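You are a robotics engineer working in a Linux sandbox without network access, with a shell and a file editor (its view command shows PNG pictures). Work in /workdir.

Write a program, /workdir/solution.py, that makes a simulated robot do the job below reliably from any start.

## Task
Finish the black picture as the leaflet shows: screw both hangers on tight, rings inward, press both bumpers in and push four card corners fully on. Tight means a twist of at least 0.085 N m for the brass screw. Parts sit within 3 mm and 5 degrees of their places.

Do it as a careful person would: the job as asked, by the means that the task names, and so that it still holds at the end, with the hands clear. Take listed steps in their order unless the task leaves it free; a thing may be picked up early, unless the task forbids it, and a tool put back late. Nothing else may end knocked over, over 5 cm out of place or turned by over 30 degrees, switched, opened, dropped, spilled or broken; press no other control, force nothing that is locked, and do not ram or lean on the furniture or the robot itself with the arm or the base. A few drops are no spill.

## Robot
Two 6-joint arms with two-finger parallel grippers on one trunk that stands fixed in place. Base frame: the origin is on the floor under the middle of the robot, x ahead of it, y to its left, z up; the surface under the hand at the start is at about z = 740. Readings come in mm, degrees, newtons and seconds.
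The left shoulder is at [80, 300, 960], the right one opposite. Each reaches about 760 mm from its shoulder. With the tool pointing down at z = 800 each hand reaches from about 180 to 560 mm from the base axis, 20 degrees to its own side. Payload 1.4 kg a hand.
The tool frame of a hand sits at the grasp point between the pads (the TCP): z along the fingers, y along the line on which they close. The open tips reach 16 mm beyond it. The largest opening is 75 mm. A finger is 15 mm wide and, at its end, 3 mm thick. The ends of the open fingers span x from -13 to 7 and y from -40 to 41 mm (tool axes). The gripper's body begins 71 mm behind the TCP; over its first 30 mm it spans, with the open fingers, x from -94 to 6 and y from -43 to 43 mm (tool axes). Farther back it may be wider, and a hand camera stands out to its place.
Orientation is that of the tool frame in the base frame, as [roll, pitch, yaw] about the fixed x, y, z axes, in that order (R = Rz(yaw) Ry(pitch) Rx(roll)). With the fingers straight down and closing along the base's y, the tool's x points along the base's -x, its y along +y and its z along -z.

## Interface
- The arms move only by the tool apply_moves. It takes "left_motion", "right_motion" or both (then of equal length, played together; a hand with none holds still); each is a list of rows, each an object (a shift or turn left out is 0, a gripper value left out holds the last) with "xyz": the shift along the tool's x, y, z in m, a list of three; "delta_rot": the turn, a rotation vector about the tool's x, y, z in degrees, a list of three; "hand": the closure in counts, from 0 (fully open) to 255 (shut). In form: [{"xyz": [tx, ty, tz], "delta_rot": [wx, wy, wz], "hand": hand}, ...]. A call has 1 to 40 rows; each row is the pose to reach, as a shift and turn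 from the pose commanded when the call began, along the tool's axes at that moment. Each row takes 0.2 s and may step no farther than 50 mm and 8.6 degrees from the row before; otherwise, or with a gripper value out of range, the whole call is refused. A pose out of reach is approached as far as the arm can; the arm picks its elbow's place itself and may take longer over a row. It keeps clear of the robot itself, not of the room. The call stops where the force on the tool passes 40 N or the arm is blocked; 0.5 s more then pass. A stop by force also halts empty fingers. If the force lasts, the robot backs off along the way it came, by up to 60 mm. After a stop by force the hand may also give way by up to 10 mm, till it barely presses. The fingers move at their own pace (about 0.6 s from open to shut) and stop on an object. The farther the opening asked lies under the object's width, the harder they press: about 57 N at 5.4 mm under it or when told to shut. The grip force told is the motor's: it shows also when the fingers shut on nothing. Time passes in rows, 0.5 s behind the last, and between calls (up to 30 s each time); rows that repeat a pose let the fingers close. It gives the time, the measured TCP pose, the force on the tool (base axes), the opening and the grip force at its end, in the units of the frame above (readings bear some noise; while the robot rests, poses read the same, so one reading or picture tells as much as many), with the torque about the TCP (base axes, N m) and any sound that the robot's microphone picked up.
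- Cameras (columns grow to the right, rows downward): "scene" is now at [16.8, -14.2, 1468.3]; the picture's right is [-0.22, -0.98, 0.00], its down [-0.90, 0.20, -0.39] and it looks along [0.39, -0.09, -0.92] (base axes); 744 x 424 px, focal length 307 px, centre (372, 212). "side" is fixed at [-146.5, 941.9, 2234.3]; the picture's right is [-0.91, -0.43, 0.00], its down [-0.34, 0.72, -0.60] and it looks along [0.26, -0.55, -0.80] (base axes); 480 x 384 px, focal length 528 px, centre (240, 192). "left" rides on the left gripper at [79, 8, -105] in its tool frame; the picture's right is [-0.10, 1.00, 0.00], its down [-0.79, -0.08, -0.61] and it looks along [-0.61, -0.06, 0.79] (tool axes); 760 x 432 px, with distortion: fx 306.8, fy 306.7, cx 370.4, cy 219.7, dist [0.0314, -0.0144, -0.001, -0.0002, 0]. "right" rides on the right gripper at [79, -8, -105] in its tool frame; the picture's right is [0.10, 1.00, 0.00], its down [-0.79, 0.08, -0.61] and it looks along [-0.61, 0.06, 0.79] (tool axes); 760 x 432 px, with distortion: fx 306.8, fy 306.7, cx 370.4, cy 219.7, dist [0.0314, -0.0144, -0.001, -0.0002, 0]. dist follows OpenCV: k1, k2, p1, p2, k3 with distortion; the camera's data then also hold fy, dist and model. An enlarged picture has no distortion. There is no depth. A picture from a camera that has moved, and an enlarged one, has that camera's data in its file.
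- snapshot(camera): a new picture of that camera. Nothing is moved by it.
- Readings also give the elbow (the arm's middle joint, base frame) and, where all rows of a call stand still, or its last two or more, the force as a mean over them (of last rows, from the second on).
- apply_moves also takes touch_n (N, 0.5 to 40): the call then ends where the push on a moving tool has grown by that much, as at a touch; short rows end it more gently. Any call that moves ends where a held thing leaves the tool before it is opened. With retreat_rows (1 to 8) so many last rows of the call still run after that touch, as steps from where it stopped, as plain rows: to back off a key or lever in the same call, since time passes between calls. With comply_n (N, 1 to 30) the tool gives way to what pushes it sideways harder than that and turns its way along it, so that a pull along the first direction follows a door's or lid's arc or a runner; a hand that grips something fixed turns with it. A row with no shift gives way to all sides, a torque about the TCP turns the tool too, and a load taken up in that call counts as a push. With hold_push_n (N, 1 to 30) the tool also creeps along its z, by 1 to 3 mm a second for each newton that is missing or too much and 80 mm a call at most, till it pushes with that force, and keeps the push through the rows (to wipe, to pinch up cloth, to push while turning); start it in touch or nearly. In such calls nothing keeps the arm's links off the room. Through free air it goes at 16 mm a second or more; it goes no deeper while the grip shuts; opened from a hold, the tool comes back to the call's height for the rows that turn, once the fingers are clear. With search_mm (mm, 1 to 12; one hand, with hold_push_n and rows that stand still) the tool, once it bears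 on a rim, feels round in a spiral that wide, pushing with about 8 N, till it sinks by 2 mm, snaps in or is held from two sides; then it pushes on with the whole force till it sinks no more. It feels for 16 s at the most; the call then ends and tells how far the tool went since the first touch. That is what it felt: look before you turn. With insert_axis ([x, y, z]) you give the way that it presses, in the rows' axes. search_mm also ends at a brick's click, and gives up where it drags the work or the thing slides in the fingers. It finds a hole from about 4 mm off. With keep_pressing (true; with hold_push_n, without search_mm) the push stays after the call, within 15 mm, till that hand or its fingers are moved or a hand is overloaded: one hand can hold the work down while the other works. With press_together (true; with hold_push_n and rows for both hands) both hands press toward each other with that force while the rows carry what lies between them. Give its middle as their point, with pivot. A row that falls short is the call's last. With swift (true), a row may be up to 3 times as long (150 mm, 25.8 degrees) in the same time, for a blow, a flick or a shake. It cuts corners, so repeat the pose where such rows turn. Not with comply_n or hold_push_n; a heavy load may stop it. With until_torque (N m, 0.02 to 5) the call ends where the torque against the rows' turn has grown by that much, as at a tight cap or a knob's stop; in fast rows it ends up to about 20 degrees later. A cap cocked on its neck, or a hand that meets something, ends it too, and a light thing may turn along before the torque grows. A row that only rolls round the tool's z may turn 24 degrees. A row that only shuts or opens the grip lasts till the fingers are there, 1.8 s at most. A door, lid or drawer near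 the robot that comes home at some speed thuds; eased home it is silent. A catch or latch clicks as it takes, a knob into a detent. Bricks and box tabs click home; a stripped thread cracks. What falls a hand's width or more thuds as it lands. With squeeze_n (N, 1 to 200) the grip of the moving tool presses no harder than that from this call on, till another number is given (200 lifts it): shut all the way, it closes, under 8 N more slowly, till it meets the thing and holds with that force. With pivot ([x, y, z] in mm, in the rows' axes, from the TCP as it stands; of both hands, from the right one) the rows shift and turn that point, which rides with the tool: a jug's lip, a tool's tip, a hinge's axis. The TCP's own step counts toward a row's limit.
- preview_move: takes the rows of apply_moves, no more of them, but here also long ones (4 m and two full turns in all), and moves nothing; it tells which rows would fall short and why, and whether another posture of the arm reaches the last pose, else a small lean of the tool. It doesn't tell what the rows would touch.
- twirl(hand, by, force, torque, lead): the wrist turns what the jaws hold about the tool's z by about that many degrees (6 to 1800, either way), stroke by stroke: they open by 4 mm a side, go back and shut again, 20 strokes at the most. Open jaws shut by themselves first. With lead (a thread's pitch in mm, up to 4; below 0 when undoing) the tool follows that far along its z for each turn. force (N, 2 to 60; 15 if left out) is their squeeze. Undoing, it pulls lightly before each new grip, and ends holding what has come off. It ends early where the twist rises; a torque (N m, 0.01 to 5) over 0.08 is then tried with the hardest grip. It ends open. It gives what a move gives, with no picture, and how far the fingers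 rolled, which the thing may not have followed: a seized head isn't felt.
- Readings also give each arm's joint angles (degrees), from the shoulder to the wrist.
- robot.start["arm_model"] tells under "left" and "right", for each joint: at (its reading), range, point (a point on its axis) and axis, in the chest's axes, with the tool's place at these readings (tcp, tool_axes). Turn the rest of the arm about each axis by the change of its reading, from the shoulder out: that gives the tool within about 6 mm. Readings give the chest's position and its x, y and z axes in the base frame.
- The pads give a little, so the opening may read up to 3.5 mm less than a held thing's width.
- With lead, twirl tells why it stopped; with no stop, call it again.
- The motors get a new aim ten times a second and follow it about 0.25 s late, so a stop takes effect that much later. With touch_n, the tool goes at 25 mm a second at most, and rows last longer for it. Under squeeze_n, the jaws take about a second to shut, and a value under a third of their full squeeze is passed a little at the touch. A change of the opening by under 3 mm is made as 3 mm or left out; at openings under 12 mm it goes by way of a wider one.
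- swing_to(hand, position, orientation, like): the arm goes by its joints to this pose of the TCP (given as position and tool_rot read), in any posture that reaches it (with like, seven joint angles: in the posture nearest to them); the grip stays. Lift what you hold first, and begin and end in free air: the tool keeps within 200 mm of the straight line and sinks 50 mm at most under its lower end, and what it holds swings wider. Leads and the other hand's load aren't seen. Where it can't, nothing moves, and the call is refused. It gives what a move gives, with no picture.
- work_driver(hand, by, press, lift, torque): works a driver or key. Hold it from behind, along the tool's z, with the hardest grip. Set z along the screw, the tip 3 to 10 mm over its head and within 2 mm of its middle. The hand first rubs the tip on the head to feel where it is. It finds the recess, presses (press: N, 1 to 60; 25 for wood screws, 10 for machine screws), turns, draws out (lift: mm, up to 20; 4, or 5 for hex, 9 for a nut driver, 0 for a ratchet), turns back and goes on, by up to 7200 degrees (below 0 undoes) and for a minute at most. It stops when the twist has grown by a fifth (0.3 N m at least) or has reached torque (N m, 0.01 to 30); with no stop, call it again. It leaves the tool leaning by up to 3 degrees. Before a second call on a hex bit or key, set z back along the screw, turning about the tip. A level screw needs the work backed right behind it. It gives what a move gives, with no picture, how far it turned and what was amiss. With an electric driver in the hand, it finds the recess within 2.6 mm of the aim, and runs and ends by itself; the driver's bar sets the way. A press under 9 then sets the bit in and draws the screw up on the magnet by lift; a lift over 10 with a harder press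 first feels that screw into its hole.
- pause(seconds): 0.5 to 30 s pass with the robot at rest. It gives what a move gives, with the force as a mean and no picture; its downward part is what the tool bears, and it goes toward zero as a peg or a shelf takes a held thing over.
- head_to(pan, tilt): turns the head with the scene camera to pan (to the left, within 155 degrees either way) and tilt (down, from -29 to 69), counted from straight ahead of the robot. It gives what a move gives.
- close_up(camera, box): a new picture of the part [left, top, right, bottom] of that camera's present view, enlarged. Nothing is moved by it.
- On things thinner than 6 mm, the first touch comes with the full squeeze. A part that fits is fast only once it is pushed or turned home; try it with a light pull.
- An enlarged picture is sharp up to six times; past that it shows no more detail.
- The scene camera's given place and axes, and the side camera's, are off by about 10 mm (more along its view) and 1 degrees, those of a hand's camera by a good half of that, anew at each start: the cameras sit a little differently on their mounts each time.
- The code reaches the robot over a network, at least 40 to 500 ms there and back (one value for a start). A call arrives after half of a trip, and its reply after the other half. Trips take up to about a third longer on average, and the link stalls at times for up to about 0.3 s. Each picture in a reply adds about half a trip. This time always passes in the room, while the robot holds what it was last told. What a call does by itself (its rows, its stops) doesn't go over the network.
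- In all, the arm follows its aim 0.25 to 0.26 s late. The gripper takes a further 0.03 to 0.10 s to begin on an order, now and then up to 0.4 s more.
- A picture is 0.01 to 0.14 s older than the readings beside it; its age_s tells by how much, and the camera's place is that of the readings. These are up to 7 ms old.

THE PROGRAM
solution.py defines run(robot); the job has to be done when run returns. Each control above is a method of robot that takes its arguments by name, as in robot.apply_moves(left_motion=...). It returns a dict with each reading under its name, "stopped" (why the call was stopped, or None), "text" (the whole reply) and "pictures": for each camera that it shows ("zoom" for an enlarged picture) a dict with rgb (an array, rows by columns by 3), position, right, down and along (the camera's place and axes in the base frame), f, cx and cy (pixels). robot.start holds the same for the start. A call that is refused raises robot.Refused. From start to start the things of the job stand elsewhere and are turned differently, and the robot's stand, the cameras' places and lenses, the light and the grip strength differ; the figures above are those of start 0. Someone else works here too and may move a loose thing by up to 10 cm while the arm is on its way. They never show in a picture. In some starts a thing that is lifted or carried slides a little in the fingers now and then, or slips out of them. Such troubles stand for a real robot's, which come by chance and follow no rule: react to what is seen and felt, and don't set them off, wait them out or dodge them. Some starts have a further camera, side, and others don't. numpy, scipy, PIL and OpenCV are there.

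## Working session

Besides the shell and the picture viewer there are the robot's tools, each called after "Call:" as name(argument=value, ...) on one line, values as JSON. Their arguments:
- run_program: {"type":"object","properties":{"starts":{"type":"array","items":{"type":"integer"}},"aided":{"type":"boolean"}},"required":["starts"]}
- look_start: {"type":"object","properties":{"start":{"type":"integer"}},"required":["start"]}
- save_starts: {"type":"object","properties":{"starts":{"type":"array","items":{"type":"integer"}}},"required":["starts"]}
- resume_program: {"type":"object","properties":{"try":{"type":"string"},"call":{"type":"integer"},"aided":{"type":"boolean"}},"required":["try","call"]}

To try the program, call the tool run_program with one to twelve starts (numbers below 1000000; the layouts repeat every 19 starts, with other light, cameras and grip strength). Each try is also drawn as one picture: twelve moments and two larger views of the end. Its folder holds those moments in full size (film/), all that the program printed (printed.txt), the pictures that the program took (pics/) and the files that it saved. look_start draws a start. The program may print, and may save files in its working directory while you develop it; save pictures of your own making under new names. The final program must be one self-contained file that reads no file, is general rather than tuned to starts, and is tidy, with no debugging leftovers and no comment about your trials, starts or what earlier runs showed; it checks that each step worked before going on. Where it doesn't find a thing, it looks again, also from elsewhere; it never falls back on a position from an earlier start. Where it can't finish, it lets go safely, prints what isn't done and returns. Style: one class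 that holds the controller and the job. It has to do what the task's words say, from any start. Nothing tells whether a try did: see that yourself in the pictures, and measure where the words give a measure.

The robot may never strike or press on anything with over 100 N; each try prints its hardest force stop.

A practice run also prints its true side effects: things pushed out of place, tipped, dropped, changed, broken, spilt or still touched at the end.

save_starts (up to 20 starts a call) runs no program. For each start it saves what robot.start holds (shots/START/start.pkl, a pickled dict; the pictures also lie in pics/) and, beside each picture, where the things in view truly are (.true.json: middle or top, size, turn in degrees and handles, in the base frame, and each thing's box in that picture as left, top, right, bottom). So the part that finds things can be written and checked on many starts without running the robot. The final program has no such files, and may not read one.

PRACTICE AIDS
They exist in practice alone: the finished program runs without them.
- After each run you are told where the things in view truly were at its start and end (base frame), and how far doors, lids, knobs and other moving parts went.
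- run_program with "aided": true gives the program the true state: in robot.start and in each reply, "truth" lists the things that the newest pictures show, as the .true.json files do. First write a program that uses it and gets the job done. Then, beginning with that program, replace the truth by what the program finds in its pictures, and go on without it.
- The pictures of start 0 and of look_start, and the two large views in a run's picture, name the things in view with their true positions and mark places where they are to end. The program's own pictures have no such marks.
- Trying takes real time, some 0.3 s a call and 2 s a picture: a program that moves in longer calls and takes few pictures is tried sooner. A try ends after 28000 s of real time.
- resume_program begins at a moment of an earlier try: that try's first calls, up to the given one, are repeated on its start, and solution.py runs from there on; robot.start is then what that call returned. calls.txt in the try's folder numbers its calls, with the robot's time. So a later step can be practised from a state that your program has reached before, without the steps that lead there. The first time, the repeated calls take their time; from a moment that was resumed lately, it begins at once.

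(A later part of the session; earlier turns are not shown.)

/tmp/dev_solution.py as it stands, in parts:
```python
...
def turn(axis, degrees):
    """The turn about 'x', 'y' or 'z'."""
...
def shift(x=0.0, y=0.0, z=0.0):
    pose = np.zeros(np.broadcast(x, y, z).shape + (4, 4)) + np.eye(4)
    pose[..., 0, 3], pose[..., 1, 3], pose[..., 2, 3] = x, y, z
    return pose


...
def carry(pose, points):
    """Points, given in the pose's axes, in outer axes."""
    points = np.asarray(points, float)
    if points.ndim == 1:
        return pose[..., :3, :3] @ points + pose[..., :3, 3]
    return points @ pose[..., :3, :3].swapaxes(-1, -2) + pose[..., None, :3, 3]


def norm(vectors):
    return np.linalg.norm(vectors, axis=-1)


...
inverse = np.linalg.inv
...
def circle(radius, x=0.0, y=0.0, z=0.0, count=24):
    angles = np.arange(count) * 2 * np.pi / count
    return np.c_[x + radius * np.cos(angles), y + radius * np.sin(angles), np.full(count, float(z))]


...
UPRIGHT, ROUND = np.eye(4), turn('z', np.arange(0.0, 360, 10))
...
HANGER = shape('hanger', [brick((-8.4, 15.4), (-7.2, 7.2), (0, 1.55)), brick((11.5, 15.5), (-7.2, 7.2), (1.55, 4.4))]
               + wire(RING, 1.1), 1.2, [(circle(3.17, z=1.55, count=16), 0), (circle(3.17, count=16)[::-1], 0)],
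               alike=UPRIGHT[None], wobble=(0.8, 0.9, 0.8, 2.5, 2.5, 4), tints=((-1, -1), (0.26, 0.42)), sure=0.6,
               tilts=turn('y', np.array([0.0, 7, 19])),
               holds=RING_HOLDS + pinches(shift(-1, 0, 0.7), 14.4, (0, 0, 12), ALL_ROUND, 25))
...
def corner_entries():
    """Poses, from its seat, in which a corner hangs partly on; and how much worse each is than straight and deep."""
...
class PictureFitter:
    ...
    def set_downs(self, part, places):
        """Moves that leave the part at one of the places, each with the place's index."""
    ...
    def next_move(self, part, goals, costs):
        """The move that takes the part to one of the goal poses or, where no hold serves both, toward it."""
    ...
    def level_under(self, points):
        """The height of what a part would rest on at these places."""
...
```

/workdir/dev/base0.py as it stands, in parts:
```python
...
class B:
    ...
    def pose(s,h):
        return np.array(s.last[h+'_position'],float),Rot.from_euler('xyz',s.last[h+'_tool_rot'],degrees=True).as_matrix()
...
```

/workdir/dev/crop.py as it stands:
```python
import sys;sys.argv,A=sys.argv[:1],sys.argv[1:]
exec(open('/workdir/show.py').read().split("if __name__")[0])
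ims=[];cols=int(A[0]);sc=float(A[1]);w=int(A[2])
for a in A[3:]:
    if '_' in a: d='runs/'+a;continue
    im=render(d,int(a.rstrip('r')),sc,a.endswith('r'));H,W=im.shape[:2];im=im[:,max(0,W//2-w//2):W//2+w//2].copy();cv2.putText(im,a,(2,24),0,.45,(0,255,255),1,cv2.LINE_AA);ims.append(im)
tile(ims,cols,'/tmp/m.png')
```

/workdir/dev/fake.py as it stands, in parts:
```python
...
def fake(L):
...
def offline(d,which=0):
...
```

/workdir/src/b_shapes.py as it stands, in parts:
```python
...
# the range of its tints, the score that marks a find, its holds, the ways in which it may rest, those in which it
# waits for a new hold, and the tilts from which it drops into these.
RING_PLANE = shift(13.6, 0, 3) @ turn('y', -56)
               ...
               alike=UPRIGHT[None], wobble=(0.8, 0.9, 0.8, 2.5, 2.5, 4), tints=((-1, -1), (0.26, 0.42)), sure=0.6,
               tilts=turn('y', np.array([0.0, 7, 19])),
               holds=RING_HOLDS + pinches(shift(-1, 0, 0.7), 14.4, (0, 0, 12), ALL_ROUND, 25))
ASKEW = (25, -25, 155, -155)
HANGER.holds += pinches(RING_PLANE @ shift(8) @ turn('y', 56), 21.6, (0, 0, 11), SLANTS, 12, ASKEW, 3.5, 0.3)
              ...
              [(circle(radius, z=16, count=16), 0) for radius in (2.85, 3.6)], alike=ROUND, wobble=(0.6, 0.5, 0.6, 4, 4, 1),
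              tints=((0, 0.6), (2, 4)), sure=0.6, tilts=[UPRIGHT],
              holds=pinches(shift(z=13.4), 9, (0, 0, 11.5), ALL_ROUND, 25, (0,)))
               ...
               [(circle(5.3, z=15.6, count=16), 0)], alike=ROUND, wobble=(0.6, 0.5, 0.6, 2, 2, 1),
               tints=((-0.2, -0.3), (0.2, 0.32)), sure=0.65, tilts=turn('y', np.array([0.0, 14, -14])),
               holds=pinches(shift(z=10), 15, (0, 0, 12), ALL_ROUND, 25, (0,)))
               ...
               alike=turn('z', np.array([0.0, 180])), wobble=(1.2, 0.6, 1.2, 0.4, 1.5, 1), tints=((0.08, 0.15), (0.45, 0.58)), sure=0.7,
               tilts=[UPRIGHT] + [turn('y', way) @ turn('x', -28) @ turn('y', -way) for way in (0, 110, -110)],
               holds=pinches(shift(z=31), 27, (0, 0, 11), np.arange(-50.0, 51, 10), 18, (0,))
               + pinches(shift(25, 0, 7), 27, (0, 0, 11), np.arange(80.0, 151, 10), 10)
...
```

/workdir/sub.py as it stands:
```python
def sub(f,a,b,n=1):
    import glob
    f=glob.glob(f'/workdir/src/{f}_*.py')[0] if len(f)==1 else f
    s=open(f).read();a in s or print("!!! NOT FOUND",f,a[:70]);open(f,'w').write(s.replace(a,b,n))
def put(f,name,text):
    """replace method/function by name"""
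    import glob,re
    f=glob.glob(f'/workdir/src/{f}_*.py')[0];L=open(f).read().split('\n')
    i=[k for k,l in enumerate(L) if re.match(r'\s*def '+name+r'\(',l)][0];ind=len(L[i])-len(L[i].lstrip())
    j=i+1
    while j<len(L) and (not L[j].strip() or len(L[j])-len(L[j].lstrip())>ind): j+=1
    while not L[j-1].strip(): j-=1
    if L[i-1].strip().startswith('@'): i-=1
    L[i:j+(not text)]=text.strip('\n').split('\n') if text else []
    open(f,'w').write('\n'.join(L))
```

```bash
cd /workdir && cat src/g_plan.py; sed -n 222,330p src/h_handle.py; python3 dev/crop.py 4 1 400 053_start137 76 77 78 79 80 81 82 83
```

```text
    # ------------------------------------------------------------ choosing a hold

    def ease(self, arm, tools, opening, ignore=()):
        """How well the arm can take each tool pose: below 0 not at all, from about 1 on with room to spare."""
        joints = self.joints_for(arm, tools)
        least = np.minimum(self.limit_margin(joints) - 2, (joints[:, 2] - 24) * 0.6) / 12
        valid = least > -0.15
        least[valid] = np.minimum(least[valid], self.clearance(arm, joints[valid], opening, ignore, fine=True) / 10)
        strain = 0.08 * (joints[:, 4] / 70)**2 + 0.04 * (joints[:, 5] / 120)**2 + 0.15 * (1 + tools[:, 2, 2])
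        strain += 0.15 * (1 + tools[:, 2, :3] @ arm.mount[:3, 2])**2
        return np.minimum(least, 1 + 0.1 * np.clip(least, 0, 2.5) - strain)

    @staticmethod
    def backed(tools, distance):
        """The tool poses drawn back from the work, upward and along the fingers."""
        way = unit((0, 0, 1) - 0.6 * tools[..., :3, 2])
        way = unit(way - (way * tools[..., :3, 1]).sum(-1, keepdims=True) * tools[..., :3, 1])
        return shift(*np.moveaxis(way * distance, -1, 0)) @ tools

    def hold_ease(self, arm, part, poses, holds, alike=None):
        """For each pose of the part and each hold, the best ease and its tool pose."""
        grips, openings, worth, graze = (np.array([getattr(hold, key) for hold in holds])
                                         for key in ('grip', 'opening', 'worth', 'graze'))
        poses = np.reshape(poses, (-1, 1, 1, 4, 4))
        tools = poses @ (part.model.alike if alike is None else alike) @ inverse(grips)[:, None]
        ease = np.full(tools.shape[:3], -1.0)
        for opening in np.unique(openings):
            some = (openings[:, None] == opening) & (tools[..., 2, 2] < -0.2)
            ease[some] = self.ease(arm, (shift(z=graze)[:, None] @ tools)[some], opening, (part.name,))
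            some &= ease > 0
            ease[some] = np.minimum(ease[some], self.ease(arm, self.backed(tools[some], 25), opening, (part.name,)))
        if part.model is CORNER and abs(poses[0, 0, 0, 2, 3] - PICTURE_Z + PICTURE_THICKNESS / 2) < 3:
            run_ups = (poses @ shift(z=CORNER_RUN_UP) @ inverse(poses) @ tools)[ease > 0]
            ease[ease > 0] = np.minimum(ease[ease > 0], (self.limit_margin(self.joints_for(arm, run_ups)) - 2) / 8)
        if part.model is not DRIVER:
            ease *= np.interp(tools[..., 2, :3] @ arm.mount[:3, 2], (-0.3, 0), (1, 0.4))
        for snag in self.snags:
            ease *= 1 - 0.6 * np.exp(-np.square((tools - snag) / (0.6, 0.6, 0.6, 15)).sum((-2, -1)))
        return ease.max(2) * worth, np.take_along_axis(tools, ease.argmax(2)[..., None, None, None], 2)[:, :, 0]

    def best_moves(self, part, anchors, costs, poses, holds=None):
        """For each of the poses, the best way to carry the part between it and one of the anchor poses."""
        moves, holds = [Record(merit=-1.0)] * len(poses), holds or part.model.holds
        for arm in self.arms:
            ease, anchor_tools = self.hold_ease(arm, part, anchors, holds)
            ease = np.minimum(ease, 1.3) * (1 - np.reshape(costs, (-1, 1)))
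            usable = np.flatnonzero(ease.max(0) > 0.01)
            if len(usable) == 0:
                continue
            far_ease, tools = self.hold_ease(arm, part, poses, [holds[k] for k in usable])
            merit = np.minimum(ease.max(0)[usable], far_ease) * 0.8 + (ease.max(0)[usable] + far_ease) * 0.1
            merit[far_ease < 0.01] = -1
            merit *= 1 - min(0.5, 0.2 * self.setbacks) * self.random.random(merit.shape)
            for index, best in enumerate(merit.argmax(1)):
                if merit[index, best] > max(0, moves[index].merit):
                    anchor = ease[:, usable[best]].argmax()
                    moves[index] = Record(merit=merit[index, best], arm=arm, hold=holds[usable[best]],
                                          poses=(anchors[anchor], poses[index]),
                                          tools=(anchor_tools[anchor, usable[best]], tools[index, best]))
        return moves

    def free_places(self, part, rest):
        """Poses in which the part could wait on the picture's back, so resting."""
        model, yaws = part.model, np.arange(0.0, 360, 20)
        reach = PICTURE_HALF - max(20, 0.62 * model.radius)
        spots = [(-1, 0), (-0.4, 0), (0.3, 0), (-0.5, 1), (-0.5, -1), (-1, 1), (-1, -1), (1, 1), (1, -1)]
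        if len(model.alike) > 4:
            spots, yaws = spots[1:5], yaws[::2] if abs(rest[2, 2]) < 0.99 else yaws[:1]
        poses = np.vstack([self.picture @ shift(*reach * spot) @ turn('z', yaws) @ rest for spot in spots])
        body = carry(poses, ((model.few[:, None] + model.few) / 2).reshape(-1, 3))
        room = [self.box_distance(box, body).min(1) for box in self.obstacles((part.name, *self.boxes))]
        return poses[np.min(room, 0) > 9] if room else poses

    def set_downs(self, part, places):
        """Moves that leave the part at one of the places, each with the place's index."""
        model = part.model
        for tilt, height in itertools.product(model.tilts, (0, 4) if model is HANGER else (0,)):
            drops = places @ shift(*model.middle) @ tilt @ shift(*-model.middle)
            drops = shift(z=PICTURE_Z + height - carry(drops, model.points)[..., 2].min(1)) @ drops
            topples = model is HANGER and places[0, 2, 2] > 0.99 and (height or tilt[2, 2] < 0.99)
            grace = 0.2 if topples else 1 if np.allclose(tilt, UPRIGHT) and not height else 0.8
            for index, move in enumerate(self.best_moves(part, [part.pose], [0], drops)):
                if move.merit > 0:
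                    move.rest, move.grace = places[index], grace
                    yield index, move

    def next_move(self, part, goals, costs):
        """The move that takes the part to one of the goal poses or, where no hold serves both, toward it."""
        firm = [hold for hold in part.model.holds if hold.width > 3]
        direct = self.best_moves(part, goals, costs, [part.pose], firm)[0]
        if direct.merit > 0:
            direct.poses, direct.tools, direct.rest = direct.poses[::-1], direct.tools[::-1], None
        if direct.merit > (0.45 if part.relays < 2 else 0):
            return direct
        choices, merit = [(direct.merit + 0.3 * np.sign(direct.merit), direct)], operator.itemgetter(0)
        waits = [places for places in (self.free_places(part, rest) for rest in part.model.waits) if len(places)]
        for places in waits:
            onward = np.array([move.merit for move in self.best_moves(part, goals, costs, places, firm)])
            best = np.argsort(-onward)[:min(30, (onward > 0).sum())]
            choices += [(min(move.merit, onward[best[index]]) * move.grace, move)
                        for index, move in (self.set_downs(part, places[best]) if len(best) else ())]
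        if part.pose[2, 3] > PICTURE_Z - 10:
            waits = [places for places in waits if places[0, 2, :3] @ part.pose[2, :3] < 0.9 or max(choices, key=merit)[0] <= 0]
        for places in waits if max(choices, key=merit)[0] < 0.3 else ():
            nearest = np.argsort(norm(carry(inverse(self.picture) @ places, part.model.middle) - (-50, 0, 0)))[:18]
            choices += [(0.25 * move.merit * move.grace, move) for _, move in self.set_downs(part, places[nearest])]
        return max(choices, key=merit)[1]

                return

    def set_down(self, move):
        """Leaves the held part on the picture's back, to be taken up anew."""
        arm, pose = move.arm, move.poses[1]
        self.hover(move)
        tool = self.tool_for(arm.held.model, pose, arm.grip, move.tools[1])
        if self.ease(arm, tool[None], arm.opening, (arm.held.name,))[0] < 0:
            tool = move.tools[1]
        heights = [carry(place, arm.held.model.points)[:, 2].min() for place in (pose, tool @ arm.grip)]
        tool = shift(z=heights[0] - heights[1]) @ tool
        self.glide(arm, shift(z=5) @ tool, shift(z=2.5) @ tool)
        self.touch_down(arm, heights[0] - 0.5)
        self.let_go(arm, move.rest)

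    def touch_down(self, arm, level):
        """Lowers the held part till it bears on the level, since the least fall may tip it over."""
        for _ in range(3):
            height = carry(self.tool(arm) @ arm.grip, arm.held.model.points)[:, 2].min() - level
            if height < 0.2:
                return
            self.nudge(arm, (0, 0, -min(height, 3) - 0.9))

    def let_go(self, arm, pose):
        """Opens the fingers and draws them back. The part is then taken to have the pose."""
        part, tool = arm.held, self.tool(arm)
        arm.held, arm.weight, part.pose, part.hint = None, 0.0, pose, tool[:3, 3]
        self.set_jaws(arm, arm.hold.opening)
        self.glide(arm, self.backed(tool, 28), stride=16)

    def bring(self, part, goals, costs=(0,)):
        """Takes the part in a hold that serves one of the goals (picture axes), if need be by way of the picture's back."""
        part.relays = 0
        for _ in range(7):
            move = self.choose_move(part, self.picture @ np.array(goals), costs)
            arm = move.arm
            print('move', part.name, arm.name, move.hold.width, move.hold.pitch, round(move.merit, 2), 'relay' * (move.rest is not None), '#', self.robot.n, self.robot.clock)  # DEV
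            tool = self.close_in(move, part)
            if tool is None:
                continue
            self.pinch(arm, part, move.hold, tool)
            if move.rest is None:
                return move
            self.set_down(move)
            part.relays += 1
        self.require(False, f'the {part.model.name} does not come to lie as needed')

    def choose_move(self, part, goals, costs):
        """The next move for the part. Where there is none, a loose twin takes its place.

        Failing that, it is looked for anew and, if found at the same place, pushed into the open.
        """
        for twin in [part] + [twin for twin in self.parts if twin.model is part.model and twin is not part]:
            if twin.pose is not None and (twin is part or not self.sits(twin, 25, 45) and not self.hangs(twin)):
                part.pose, twin.pose, part.hint, twin.hint = twin.pose, part.pose, twin.hint, part.hint
                sunk = self.sunk(part.model, part.pose)
                for rise in (np.clip(sunk, 0, 2) * (sunk < 3), 1.2):
                    part.pose = shift(z=rise) @ part.pose
                    move = self.next_move(part, goals, costs)
                    if move.merit > 0 and sum(norm((snag - move.tools[0])[:3, 3]) < 25 for snag in self.snags) < 3:
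                        return move
                part.pose = shift(z=-1.2) @ part.pose
        self.require(part.pose is not None, f'no {part.model.name} is found')
        if self.let_down_at(carry(part.pose, part.model.middle)) % 2:
            self.push_out(part)
        self.lose(part)

    def best_tool(self, tools, costs, ignore=()):
        """The arm and the index of the way, a row of tool poses, that suits shut fingers best."""
        eases = [self.ease(arm, tools.reshape(-1, 4, 4), 0, ignore).reshape(tools.shape[:2]).min(1) for arm in self.arms]
        side, index = np.unravel_index(np.argmax(np.array(eases) * (1 - costs)), np.shape(eases))
        self.require(eases[side][index] > 0, 'the fingers cannot get there')
        return self.arms[side], index

    def push_out(self, part):
        """Pushes the part with the shut fingertips to where it can be taken."""
        model, tip, points = part.model, np.array([0, 0, 15.0]), carry(part.pose, part.model.points)
        foot = np.r_[carry(part.pose, model.middle)[:2], points[:, 2].min()]
        steps = np.vstack([circle(reach, count=12) for reach in (25, 50, 80)]) @ self.boards[0][:3, :3].T * (1, 1, 0)
        lines = foot + (0, 0, 4) + np.linspace(0 * steps, steps, 9)
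        room = np.min([self.box_distance(box, lines) for box in self.obstacles((part.name,))
                       if self.box_corners(box)[:, 2].max() > foot[2] + 3], 0)
        ahead = carry(inverse(self.picture), lines)[..., 0]
        gain = np.max([self.hold_ease(arm, part, shift(*steps.T) @ part.pose, model.holds[::5])[0].max(1) for arm in self.arms], 0)
        gain = np.clip(gain, 0.1, 0.5) * np.clip(room[-1], 8, 45) / (norm(steps) + 60) * (1 - 0.3 * self.random.random(len(steps)))
        gain *= (room > np.minimum(room[0], 0.7 * model.radius) - 1).all(0) & (ahead[-1] > np.minimum(-165, ahead[0] - 4))
        gain *= self.level_under(lines[-1]) > foot[2] - 20
        way, bearing, lean, spin, lift = (grid.ravel() for grid in np.meshgrid(
            np.argsort(-gain)[:6], np.arange(0.0, 360, 30), (8.0, 20, 28, 40, 55), np.arange(0.0, 360, 30),
            (2.5, min(0.45 * np.ptp(points[:, 2]), 6.5))))
        stances, course = turn('z', bearing) @ turn('y', lean) @ turn('z', spin) @ DOWN @ shift(*-tip), unit(steps[way])
        edgewise, _, slant = np.einsum('ni,nij->jn', course, stances[:, :3, :3])
        behind = ((foot - points) @ course.T).max(0) + 5 + 4 * np.abs(edgewise) + 12 * np.maximum(-slant, 0)
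        lowest = carry(stances, np.vstack([FINGER_END, FINGER_END * (1, -1, 1)]))[..., 2].min(1)
        tools = shift(*(foot - behind[:, None] * course).T) @ shift(z=lift - lowest) @ stances
        ways = np.stack([shift(z=10) @ tools @ shift(z=-25), tools, shift(*(steps[way] + 4 * course).T) @ tools], 1)
        worth = gain[way] * (1 - lean / 150) * (1 - 0.6 * np.abs(edgewise)) * (1 - lift / 20)
        arm, index = self.best_tool(ways, 1 - worth, (part.name,))
        print('shove', part.name, arm.name, steps[way[index]], lean[index], lift[index], edgewise[index].round(2), '#', self.robot.n, self.robot.clock)  # DEV
        self.approach(arm, ways[index, :1], 0)
        fit = self.see_part(arm, part, part.pose, 6, ON_LEVEL)
        above, start, end = shift(*(fit.pose - part.pose)[:2, 3] * (fit.score > 0.4)) @ ways[index]
        self.glide(arm, above, start, stride=8)
        self.settle(arm, start, tip, 1.2, (1, 1, 1))
        self.glide(arm, end, stride=3, learn=0)
        self.glide(arm, shift(*-4 * course[index]) @ end, shift(*-4 * course[index]) @ shift(z=10) @ end @ shift(z=-25))
        part.pose = shift(*steps[way[index]]) @ part.pose
```

View /tmp/m.png

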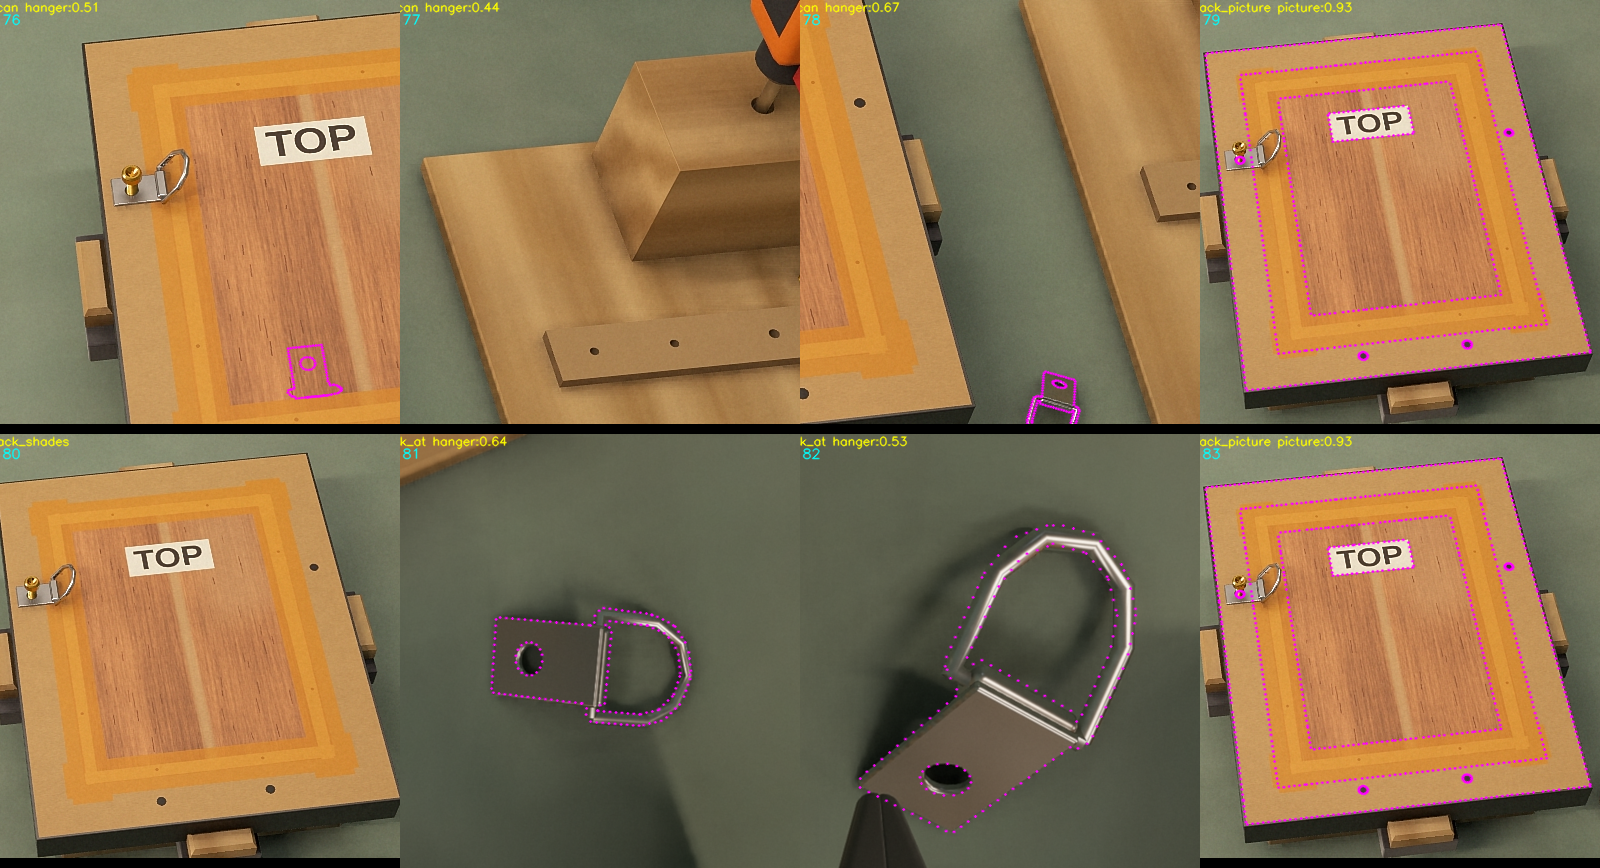

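```bash
cd /workdir && cat dev/cover.py; cat src/i_find.py; grep -c "left the tool" runs/04*/out.txt runs/05*/out.txt
```

```text
exec(open('dev/fake.py').read())
rng=np.random.default_rng(int(sys.argv[1]));N=int(sys.argv[2]);R={}
runs=['049_start94','045_start89','049_start92','043_start62','049_start90','045_start85']
for n in range(N):
    run=runs[n%len(runs)];job,_=offline(run,0)
    for a in job.arms: a.joints=a.rest
    for k,ranks in ((0,(0,1)),(2,(0,1,2)),(4,(0,1,2))):
        p=job.parts[k];keep=p.pose
        for r in ranks:
            while 1:
                q=carry(job.boards[0],(rng.uniform(-175,140),rng.uniform(-140,160),0));q[2]=760
                lv=job.level_under(q+circle(p.model.radius*0.9));pose=shift(*q[:2],lv[0])@turn('z',rng.uniform(0,360))@p.model.rests[r]
                if np.ptp(lv)<1 and lv[0]<760 and q[0]>195 and all(norm((o.pose[:3,3]-q)[:2])>30 for o in job.parts if o is not p and o.pose is not None): break
            p.pose=pose;p.relays=0;t=time.time()
            m=job.next_move(p,job.picture@np.array([shift(z=2*(k==4))@p.seat]),(0,))
            R.setdefault((p.model.name,r),[]).append(m.merit)
            if m.merit<=0: print(run[-2:],p.model.name,r,q.round(),'board',carry(inverse(job.boards[0]),q)[:2].round(),'block',job.box_distance(job.boxes['block'],q).round(),flush=True)
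        p.pose=keep
for k,v in R.items(): print(k,np.mean(np.array(v)>0).round(2),np.median(v).round(2))
    # ------------------------------------------------------------ finding the loose parts

    def box_corners(self, box):
        return carry(inverse(box[0]), brick(*np.c_[-box[1], box[1]]))

    def mask_room(self, view, tall=('leaflet', 'driver', 'block')):
        """Hides the robot and the tall things in the view."""
        pieces = [self.box_corners(box) for box in [SHELF] + [box for name, box in self.boxes.items() if name in tall]]
        for arm in self.arms:
            _, shoulder, elbow, _ = arm_frames(arm.side, arm.joints)
            if norm(view.pose[:3, 3] - self.tool(arm)[:3, 3]) > 160:
                balls = np.vstack([np.c_[self.spheres(arm, arm.joints)], beads(shoulder - (0, 0, 50), elbow, 7, 45)])
                pieces += [ball[:3] + circle(ball[3] + 4) @ view.pose[:3, :3].T for ball in balls]
        for piece in pieces:
            piece = np.linspace(piece[:, None], piece, 9).reshape(-1, 3) if len(piece) == 8 else piece
            ahead = carry(inverse(view.pose), piece)[:, 2] > 25
            hide(view, [piece[ahead]] if ahead.sum() > 2 else [])
        return view

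    def level_under(self, points):
        """The height of what a part would rest on at these places."""
        levels = np.full(np.shape(points)[:-1], TABLE_Z)
        for name in ('parts board', 'corner board', 'rack', 'block', 'picture'):
            bottom, top = self.box_corners(self.boxes[name])[:, 2].reshape(4, 2).mean(0)
            over = self.box_distance(self.boxes[name], points * (1, 1, 0) + (0, 0, top - 2)) < 0
            levels[over & (points[..., 2] > bottom - 15)] = top
        return levels

    def sunk(self, model, pose):
        """How far the part, so posed, reaches into what it rests on."""
        return self.level_under(carry(pose, [model.middle]))[0] - carry(pose, model.points)[:, 2].min()

    def footings(self, view, pixel, model):
        """The places at which the part could stand to show at the pixel."""
        places, around = [], np.vstack([np.zeros(3), circle(0.4 * model.radius + 2, count=6)])
        line = np.vstack([on_level(view, pixel, z) for z in np.arange(TABLE_Z, PICTURE_Z + 30, 4)])
        for level in np.unique(self.level_under(line[:, None] + around)):
            middle = on_level(view, pixel, level + 0.45 * model.radius + 2)[0]
            if level in self.level_under(middle + around) and self.in_sight(view.pose[:3, 3], middle, ('fence',), -6):
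                places.append(shift(*middle[:2], level))
        return places

    @staticmethod
    def shows_stem(view, pose):
        """Whether a bumper on end has its stem up; its other end is smooth."""
        middle = carry(pose, (0, 0, 10.8)) + (0, 0, 5.3)
        near = aimed_view(view, middle, np.clip(5.3 * unit(view.pose[:3, 3] - middle)[2] - 1.5, 1.3, 2.9), 0.4)
        shade = np.log(blur(near.image.mean(2), 0.8) + 8)
        ramp = np.c_[np.indices(shade.shape).reshape(2, -1).T, np.ones(shade.size)]
        return np.std(shade.ravel() - ramp @ np.linalg.pinv(ramp) @ shade.ravel()) > 0.05

    def identify(self, view, model, pixel, guess=None):
        """The best fit of the part near the pixel, posed like the guess or resting in any way."""
        best, cases = Record(score=0.0), [] if guess is None else [(guess[None], -0.06)]
        for (rank, rest), place in itertools.product(enumerate(model.rests), self.footings(view, pixel, model)):
            yaws = np.arange(0.0, 360 / len(model.alike) if abs(rest[2, 2]) > 0.99 else 360, 12 if model.radius > 15 else 20)
            cases.append((place @ turn('z', yaws) @ rest, 0.08 * (rank > (model.alike is not ROUND))))
        reach, level = (0.8 * model.radius, 7) if guess is None else (17, 1.5)
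        for poses, handicap in cases:
            for rough, start in search(view, model, poses, reach, model.pitch / 2, 2, level):
                if rough < max(0.25, 0.6 * best.score):
                    continue
                fit = align(view, model, start, spread(2, 2, 2 / level, 2, 2, 6), self.reaches(view, model, start))
                agreement, colour = likeness(view, model, fit.pose)
                fit.model, fit.score = model, 0.35 * fit.score * fit.seen + 0.65 * agreement - handicap
                fit.score -= 2 * norm(np.clip(tints(colour), *model.tints) - tints(colour))
                fit.score -= 0.06 * (abs(self.sunk(model, fit.pose)) > 3.5)
                if model is BUMPER and abs(start[2, 2]) > 0.95 and unit((view.pose - start)[:3, 3])[2] > 0.6:
                    fit.score += max(handicap, 0) - 0.35 * (self.shows_stem(view, fit.pose) != (start[2, 2] < 0))
                best = max(best, fit, key=lambda fit: fit.score)
        return best

    @staticmethod
    def busy_spots(view):
        """The pixels round which edges run many ways."""
        grain = norm(on_level(view, np.array(view.hidden.shape[::-1]) / 2, BOARD_Z) - view.pose[:3, 3])[0] / view.focal[0]
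        field = edge_field(view.image, 5.0) * (view.hidden == 0)
        size, real, imaginary = np.moveaxis(blur(np.dstack([abs(field), field.real, field.imag]), 4 / grain), -1, 0)
        busy = size - np.hypot(real, imaginary)
        peaks = (busy == cv2.dilate(busy, np.ones((int(18 / grain),) * 2))) & (busy > 0.22) & (view.hidden == 0)
        return np.argwhere(peaks)[np.argsort(-busy[peaks]), ::-1].astype(float)[:14]

    def spot(self, view, models):
        """Fits of the models to whatever stands out in the view and is not known."""
        fits = []
        for pixel in self.busy_spots(self.mask_parts(self.mask_room(view))):
            for model in models:
                fit = self.identify(view, model, pixel)
                if fit.score > model.sure - 0.15 and (fit.score > model.sure or fit.pose[2, 3] < PICTURE_Z - 5):
                    print('   spot', model.name, fit.pose[:3, 3], fit.pose[2, 2].round(2), round(fit.score, 2), 'v', view.index)  # DEV
                    fits.append(fit)
                if fit.score > 0.75:
                    break
        return fits

    def let_down_at(self, place):
        """How often a part was taken to be at the place in vain."""
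        return sum(norm(place - other) < 14 for other in self.let_downs)

    def claim(self, fits, allowance):
        """Gives the best of the fits to the parts whose places aren't known."""
        for fit in sorted(fits, key=lambda fit: -fit.score):
            model, middle = fit.model, carry(fit.pose, fit.model.middle)
            doubt = 0.1 * min(self.let_down_at(middle), 2)
            taken = any(norm(middle - carry(part.pose, part.model.middle)) < 0.55 * (model.radius + part.model.radius)
                        for part in self.parts if part.pose is not None and {model.name, part.model.name} != {'hanger', 'screw'})
            missing = [part for part in self.parts if part.model is model and part.pose is None]
            if missing and not taken and fit.score - doubt > model.sure - allowance:
                min(missing, key=lambda part: norm(part.hint - middle)).pose = fit.pose

    def scan(self, parts, by_hand=False):
        """Looks for the parts round their hints with the scene camera, and then with the hands' where that can't see."""
        models = [model for model in (SCREW, BUMPER, HANGER, CORNER) if any(part.model is model for part in parts)]
        radius = max(model.radius for model in models)
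        places = carry(self.picture, np.vstack([brick(np.arange(-220, 221, 20), np.arange(-560, 521, 20), (0,)),
                                                brick((-115, -90, -60, 60, 90, 115), (-92, -75, -55, 55, 75, 92), (-80,))]))
        places[:, 2] = self.level_under(places) + 8
        chance = sum(np.exp(-(norm((places - part.hint)[:, :2]) / width)**2) * 170 / width
                     for part in parts if part.pose is None for width in (70, 170))
        unseen, fits = np.ones(len(places)), []
        for hand_held, reach in ((False, 55 + 1.8 * radius), (True, 60 + radius))[:1 + by_hand]:
            untried = hand_held | self.in_sight(np.broadcast_to(self.scene_pose[:3, 3], places.shape), places, margin=0)
            for _ in range(10):
                wanted = [model for model in models if any(part.model is model and part.pose is None for part in parts)]
                worth = chance * unseen * untried
                gain = np.exp(-(norm(places[:, None] - places) / reach)**6) @ worth * (1 + 0.1 * self.random.random(len(places)))
                if not wanted or gain.max() < 0.5:
                    break
                centre = places[gain.argmax()]
                near = norm(places - centre) < 0.7 * reach
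                arm = self.peer(centre, places[near], worth[near]) if hand_held else None
                untried &= ~near
                if arm or not hand_held:
                    view = self.look(arm, centre + brick((-reach, reach), (-reach, reach), (0,)))
                    fits += self.spot(view, wanted)
                    self.claim(fits, 0)
                    shown = in_view(view, project(view, places[:, None] + circle(radius, count=6))).all(1)
                    shown &= self.in_sight(np.broadcast_to(view.pose[:3, 3], places.shape), places, margin=8)
                    unseen[shown], untried[shown] = 0.08, False
            self.claim(fits, 0.15 if hand_held == by_hand else 0.04)

    def back_shades(self):
        """The fine shading of the picture's back for the scene camera, and where nothing known covers it."""
        view = self.mask_parts(self.mask_room(self.look(None, carry(self.picture, 1.1 * PICTURE.points))))
        pixels = project(view, carry(self.picture, PICTURE_BACK))
        image = sample(blur(view.image, 1), pixels)
        return np.log(image + 15) - np.log(cv2.medianBlur(image.astype(np.uint8), 61) + 15.0), in_view(view, pixels)

    def litter(self):
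        """The places where something unknown lies on the picture's back, the plainest first."""
        shades, seen = self.back_shades()
        near = np.ones((3, 3), np.uint8)
        change = np.maximum(shades - cv2.dilate(self.bare, near), cv2.erode(self.bare, near) - shades).max(2)
        changed = blur(((change > 0.2) * cv2.erode(seen.astype(np.uint8), near, iterations=3)).astype(np.float32), 3) > 0.12
        places = [carry(self.picture, PICTURE_BACK[patch[:, 1], patch[:, 0]].mean(0)) for patch in patches(changed, least=30)]
        return [place + 8 * unit(self.scene_pose[:3, 3] - place) for place in places]

    def examine(self, place, parts, allowance):
        """Looks closely with a hand's camera whether one of the parts is at the place."""
        models = {part.model.name: part.model for part in parts if part.pose is None}.values()
        arm = self.peer(place, [place], np.ones(1), (150.0, 190.0, 240.0)) if models else None
        if arm:
            view = self.mask_parts(self.look_at(arm, place, 22 + max(model.radius for model in models)))
            fits = [self.identify(view, model, pixel) for model in models
                    for pixel in project(view, place + np.vstack([np.zeros(3), circle(9, count=4)]))]
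            print('   examine', place, [(fit.model.name, fit.pose[2, 2].round(2), round(fit.score, 2)) for fit in fits if fit.score > 0.35], 'v', view.index)  # DEV
            self.claim([fit for fit in fits if fit.score > 0], allowance)

    def peer(self, centre, places, worth, distances=(230.0, 280.0)):
        """Takes a hand's camera to where it best sees these places round the centre. Gives the arm, or None."""
        choices = []
        for arm in self.arms:
            self.park(self.other(arm))
            joints, cameras = self.viewpoints(arm, centre, distances, 18, ('picture',))
            shown = sum(share * self.in_sight(cameras[:, :3, 3], place, margin=8) for place, share in zip(places, worth))
            merits = shown / (worth.sum() + 0.01) - 0.3 * cameras[:, 2, 2] - self.effort(arm, joints) / 1000
            choices += zip(merits, itertools.repeat(arm), joints)
        for _, arm, joints in sorted(choices, key=lambda choice: -choice[0])[:3]:
            if self.travel(arm, joints, FULL_OPENING):
                return arm
        return None

runs/040_start17/out.txt:0
runs/040_start6/out.txt:0
runs/040_start7/out.txt:0
runs/040_start8/out.txt:0
runs/041_start39/out.txt:0
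runs/041_start40/out.txt:0
runs/041_start41/out.txt:0
runs/041_start8/out.txt:0
runs/042_start42/out.txt:0
runs/042_start48/out.txt:0
runs/042_start58/out.txt:0
runs/042_start59/out.txt:0
runs/043_start57/out.txt:1
runs/043_start62/out.txt:0
runs/043_start63/out.txt:0
runs/043_start64/out.txt:2
runs/044_start64/out.txt:0
runs/044_start66/out.txt:0
runs/044_start68/out.txt:0
runs/044_start69/out.txt:0
runs/044_start70/out.txt:0
runs/044_start71/out.txt:0
runs/044_start72/out.txt:0
runs/044_start73/out.txt:0
runs/044_start74/out.txt:0
runs/044_start75/out.txt:0
runs/044_start76/out.txt:0
runs/044_start82/out.txt:0
runs/045_start85/out.txt:0
runs/045_start87/out.txt:0
runs/045_start88/out.txt:0
runs/045_start89/out.txt:0
runs/049_start90/out.txt:0
runs/049_start91/out.txt:0
runs/049_start92/out.txt:0
runs/049_start94/out.txt:0
runs/051_start113/out.txt:0
runs/051_start95/out.txt:0
runs/051_start97/out.txt:0
runs/051_start98/out.txt:0
runs/052_start114/out.txt:0
runs/052_start116/out.txt:0
runs/052_start117/out.txt:1
runs/052_start132/out.txt:0
runs/053_start137/out.txt:2
runs/053_start140/out.txt:0
runs/053_start141/out.txt:0
runs/053_start151/out.txt:0
```

```bash
cd /workdir && python3 - <<'E'
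exec(open('/workdir/sub.py').read())
sub('g','''    def set_downs(self, part, places):
        """Moves that leave the part at one of the places, each with the place's index."""
        model = part.model
        for tilt, height in itertools.product(model.tilts, (0, 4) if model is HANGER else (0,)):''','''    def set_downs(self, part, places, tilts):
        """Moves that leave the part at one of the places, let go with one of the tilts; each with the place's index."""
        model = part.model
        for tilt, height in itertools.product(tilts, (0, 4) if model is HANGER else (0,)):''')
sub('g',"self.set_downs(part, places[best]) if len(best)","self.set_downs(part, places[best], part.model.tilts) if len(best)")
sub('g','''        for places in waits if max(choices, key=merit)[0] < 0.3 else ():
            nearest = np.argsort(norm(carry(inverse(self.picture) @ places, part.model.middle) - (-50, 0, 0)))[:18]
            choices += [(0.25 * move.merit * move.grace, move) for _, move in self.set_downs(part, places[nearest])]
''','''        for tilts, enough, worth in ((part.model.tilts, 0.3, 0.25), (part.model.tumbles, 0.01, 0.1)):
            for places in waits if max(choices, key=merit)[0] < enough else ():
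                nearest = np.argsort(norm(carry(inverse(self.picture) @ places, part.model.middle) - (-50, 0, 0)))[:18]
                choices += [(worth * move.merit * move.grace, move) for _, move in self.set_downs(part, places[nearest], tilts)]
''')
sub('b',"# waits for a new hold, and the tilts from which it drops into these.","# waits for a new hold, and the tilts from which it drops or, at need, tumbles into these.")
sub('b',"""               tilts=turn('y', np.array([0.0, 7, 19])),
""","""               tilts=turn('y', np.array([0.0, 7, 19])),
               tumbles=[turn('y', angle) for angle in (45, 62, -35, -52)] + [turn('x', angle) for angle in (35, -35)],
""")
sub('b',"sure=0.6, tilts=[UPRIGHT],","sure=0.6, tilts=[UPRIGHT], tumbles=[turn('y', 40)],")
sub('b',"sure=0.65, tilts=turn('y', np.array([0.0, 14, -14])),","sure=0.65, tilts=turn('y', np.array([0.0, 14, -14])), tumbles=[],")
sub('b',"""for way in (0, 110, -110)],
""","""for way in (0, 110, -110)], tumbles=[],
""")
E
cat > dev/cover.py <<'E'
exec(open('dev/fake.py').read())
rng=np.random.default_rng(int(sys.argv[1]));N=int(sys.argv[2]);R={}
runs=['053_start137','053_start140','053_start141','052_start116','052_start117','049_start94','049_start92','049_start90','053_start151']
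for n in range(N):
    run=runs[(n+int(sys.argv[1])*4)%len(runs)];job,_=offline(run,0)
    for a in job.arms: a.joints=a.rest
    for k,ranks in eval(sys.argv[3]):
        p=job.parts[k];keep=p.pose
        for r in ranks:
            while 1:
                a=carry(job.boards[k>5],(rng.uniform(-140,100),rng.uniform(-60,100),0));b=(job.picture@p.seat)[:3,3]
                q=a+(b-a)*rng.uniform(0,1)+rng.normal(0,25,3);q[2]=830
                lv=job.level_under(q+circle(p.model.radius*0.9));pose=shift(*q[:2],lv[0])@turn('z',rng.uniform(0,360))@p.model.rests[r]
                if np.ptp(lv)<1 and q[0]>195 and all(norm((o.pose[:3,3]-q)[:2])>p.model.radius+o.model.radius for o in job.parts if o is not p and o.pose is not None): break
            p.pose=pose;p.relays=0;t=time.time()
            goals,costs=(job.picture@np.array([shift(z=2*(k==4))@p.seat]),(0,)) if k<6 else (job.picture@p.seat@corner_entries()[0],corner_entries()[1])
            m=job.next_move(p,goals,costs)
            R.setdefault((p.model.name,r),[]).append(m.merit)
            print(run[-3:],p.model.name,r,pose[:3,3].round(),'pic',carry(inverse(job.picture),q)[:2].round(),'merit',round(m.merit,2),*((m.hold.width,m.hold.pitch,'->',m.poses[1][2,:3]) if m.merit>0 else ['FAIL']),round(time.time()-t),flush=True)
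        p.pose=keep
for k,v in R.items(): print(k,np.mean(np.array(v)>0).round(2),np.median(v).round(2))
E
(OMP_NUM_THREADS=1 timeout 500 python3 dev/cover.py 0 6 "((0,(2,3)),)" > /tmp/c0.txt 2>&1 &) ; OMP_NUM_THREADS=1 timeout 500 python3 dev/cover.py 1 8 "((2,(1,2)),(4,(1,2,3)))"; sleep 20; cat /tmp/c0.txt
```

```text
117 screw 1 [ 518. -114.  742.] pic [ -47. -156.] merit 0.72 9 60.0 -> [-0.98  0.    0.17] 2
117 screw 2 [ 524. -229.  767.] pic [ -44. -263.] merit -1.0 FAIL 2
117 bumper 1 [ 484. -235.  758.] pic [ -85. -277.] merit 0.72 15 50.0 -> [0. 0. 1.] 7
117 bumper 2 [392.  11. 756.] pic [-177.  -24.] merit 0.43 15 210.0 -> [-0.97  0.   -0.24] 9
117 bumper 3 [517. -81. 741.] pic [ -55. -118.] merit 0.28 15 15.0 -> [0. 0. 1.] 5
t94 screw 1 [ 370. -197.  742.] pic [  13. -124.] merit 0.23 9 -70.0 -> [0. 0. 1.] 3
t94 screw 2 [388. -59. 840.] pic [27. 21.] merit -1.0 FAIL 3
t94 bumper 1 [258. -98. 832.] pic [-96. -14.] merit 0.72 15 50.0 -> [0. 0. 1.] 16
t94 bumper 2 [ 339. -238.  756.] pic [ -23. -158.] merit 0.56 15 140.0 -> [-0.97  0.   -0.24] 12
t94 bumper 3 [260. -67. 825.] pic [-100.   18.] merit 1.07 15 10.0 -> [0. 0. 1.] 1
t92 screw 1 [434.  12. 826.] pic [22.  7.] merit 0.61 9 40.0 -> [0. 0. 1.] 0
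t92 screw 2 [ 303. -285.  766.] pic [-108. -282.] merit -1.0 FAIL 4
t92 bumper 1 [300. -43. 832.] pic [-107.  -48.] merit 0.98 15 55.0 -> [-0.24  0.    0.97] 16
t92 bumper 2 [ 300. -183.  756.] pic [-110. -181.] merit 0.34 15 200.0 -> [-0.97  0.   -0.24] 13
t92 bumper 3 [311. -53. 825.] pic [-101.  -55.] merit 1.08 15 10.0 -> [0. 0. 1.] 1
t90 screw 1 [451. -59. 826.] pic [-13. -38.] merit 0.8 9 50.0 -> [0. 0. 1.] 0
t90 screw 2 [ 369. -258.  767.] pic [ -89. -242.] merit -1.0 FAIL 3
t90 bumper 1 [374. -64. 832.] pic [-92. -49.] merit 1.0 15 55.0 -> [-0.24  0.    0.97] 12
t90 bumper 2 [ 343. -188.  756.] pic [-115. -173.] merit 0.56 15 140.0 -> [-0.97  0.   -0.24] 13
t90 bumper 3 [402. -97. 825.] pic [-52. -84.] merit 0.79 15 -30.0 -> [0. 0. 1.] 1
151 screw 1 [359. -52. 826.] pic [-12.   9.] merit 0.79 9 50.0 -> [0. 0. 1.] 0
151 screw 2 [ 391. -216.  756.] pic [  26. -161.] merit -1.0 FAIL 4
151 bumper 1 [ 254. -205.  748.] pic [-118. -153.] merit -1.0 FAIL 8
151 bumper 2 [ 361. -231.  756.] pic [  -5. -175.] merit 0.56 15 140.0 -> [-0.97  0.   -0.24] 12
151 bumper 3 [ 310. -119.  825.] pic [-53. -58.] merit 1.06 15 10.0 -> [0. 0. 1.] 1
137 screw 1 [ 506. -366.  753.] pic [  14. -233.] merit 1.0 9 -80.0 -> [-0.98  0.    0.17] 2
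137 screw 2 [537. -65. 840.] pic [42. 61.] merit -1.0 FAIL 2
137 bumper 1 [ 351. -379.  748.] pic [-147. -245.] merit -1.0 FAIL 5
137 bumper 2 [ 380. -236.  756.] pic [-116. -109.] merit 0.41 15 210.0 -> [-0.97  0.   -0.24] 8
137 bumper 3 [ 477. -351.  751.] pic [ -24. -222.] merit 1.07 15 10.0 -> [0. 0. 1.] 1
140 screw 1 [ 483. -197.  742.] pic [ -18. -154.] merit 0.38 9 -110.0 -> [-0.98  0.    0.17] 2
140 screw 2 [ 577. -180.  756.] pic [  70. -141.] merit -1.0 FAIL 2
140 bumper 1 [348.  39. 748.] pic [-167.   79.] merit 0.21 15 -70.0 -> [0. 0. 1.] 7
140 bumper 2 [ 408. -104.  840.] pic [-99. -65.] merit 0.53 15 140.0 -> [-0.97  0.   -0.24] 14
140 bumper 3 [469. -89. 825.] pic [-43. -52.] merit 1.08 15 10.0 -> [0. 0. 1.] 1
141 screw 1 [ 458. -301.  742.] pic [  -7. -137.] merit -1.0 FAIL 2
141 screw 2 [ 472. -208.  840.] pic [  2. -47.] merit -1.0 FAIL 2
141 bumper 1 [ 365. -305.  748.] pic [-107. -135.] merit 1.17 15 90.0 -> [-1.  0.  0.] 9
141 bumper 2 [ 425. -310.  756.] pic [ -47. -148.] merit 0.55 15 140.0 -> [-0.97  0.   -0.24] 10
141 bumper 3 [ 497. -342.  741.] pic [  20. -181.] merit 1.08 15 10.0 -> [0. 0. 1.] 1
('screw', 1) 0.88 0.66
('screw', 2) 0.0 -1.0
('bumper', 1) 0.75 0.72
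('bumper', 2) 1.0 0.54
('bumper', 3) 1.0 1.07
137 hanger 2 [527. -62. 830.] pic [19. 62.] merit -1.0 FAIL 3
137 hanger 3 [512. -81. 834.] pic [26. 36.] merit 0.28 2 50.0 -> [-0.87  0.    0.5 ] 3
140 hanger 2 [525. -77. 830.] pic [  5. -37.] merit -1.0 FAIL 3
140 hanger 3 [543. -77. 834.] pic [ 25. -30.] merit 0.32 2 50.0 -> [0. 0. 1.] 2
141 hanger 2 [506. -69. 830.] pic [44. 80.] merit 0.06 14.4 160.0 -> [-0.85  0.   -0.53] 4
141 hanger 3 [ 464. -281.  750.] pic [   5. -125.] merit -1.0 FAIL 3
116 hanger 2 [ 607. -209.  746.] pic [  40. -157.] merit -1.0 FAIL 2
116 hanger 3 [ 500. -244.  750.] pic [ -47. -185.] merit 0.29 2 50.0 -> [-0.87  0.    0.5 ] 1
117 hanger 2 [640.  25. 830.] pic [ 61. -17.] merit -1.0 FAIL 2
117 hanger 3 [567.   3. 834.] pic [  3. -44.] merit 0.27 2 50.0 -> [-0.98  0.    0.19] 2
t94 hanger 2 [396. -77. 830.] pic [47. -3.] merit 0.06 14.4 160.0 -> [-0.85  0.   -0.53] 4
t94 hanger 3 [342. -96. 834.] pic [-10. -26.] merit 0.32 2 50.0 -> [0. 0. 1.] 3
('hanger', 2) 0.33 -1.0
('hanger', 3) 0.83 0.29
```

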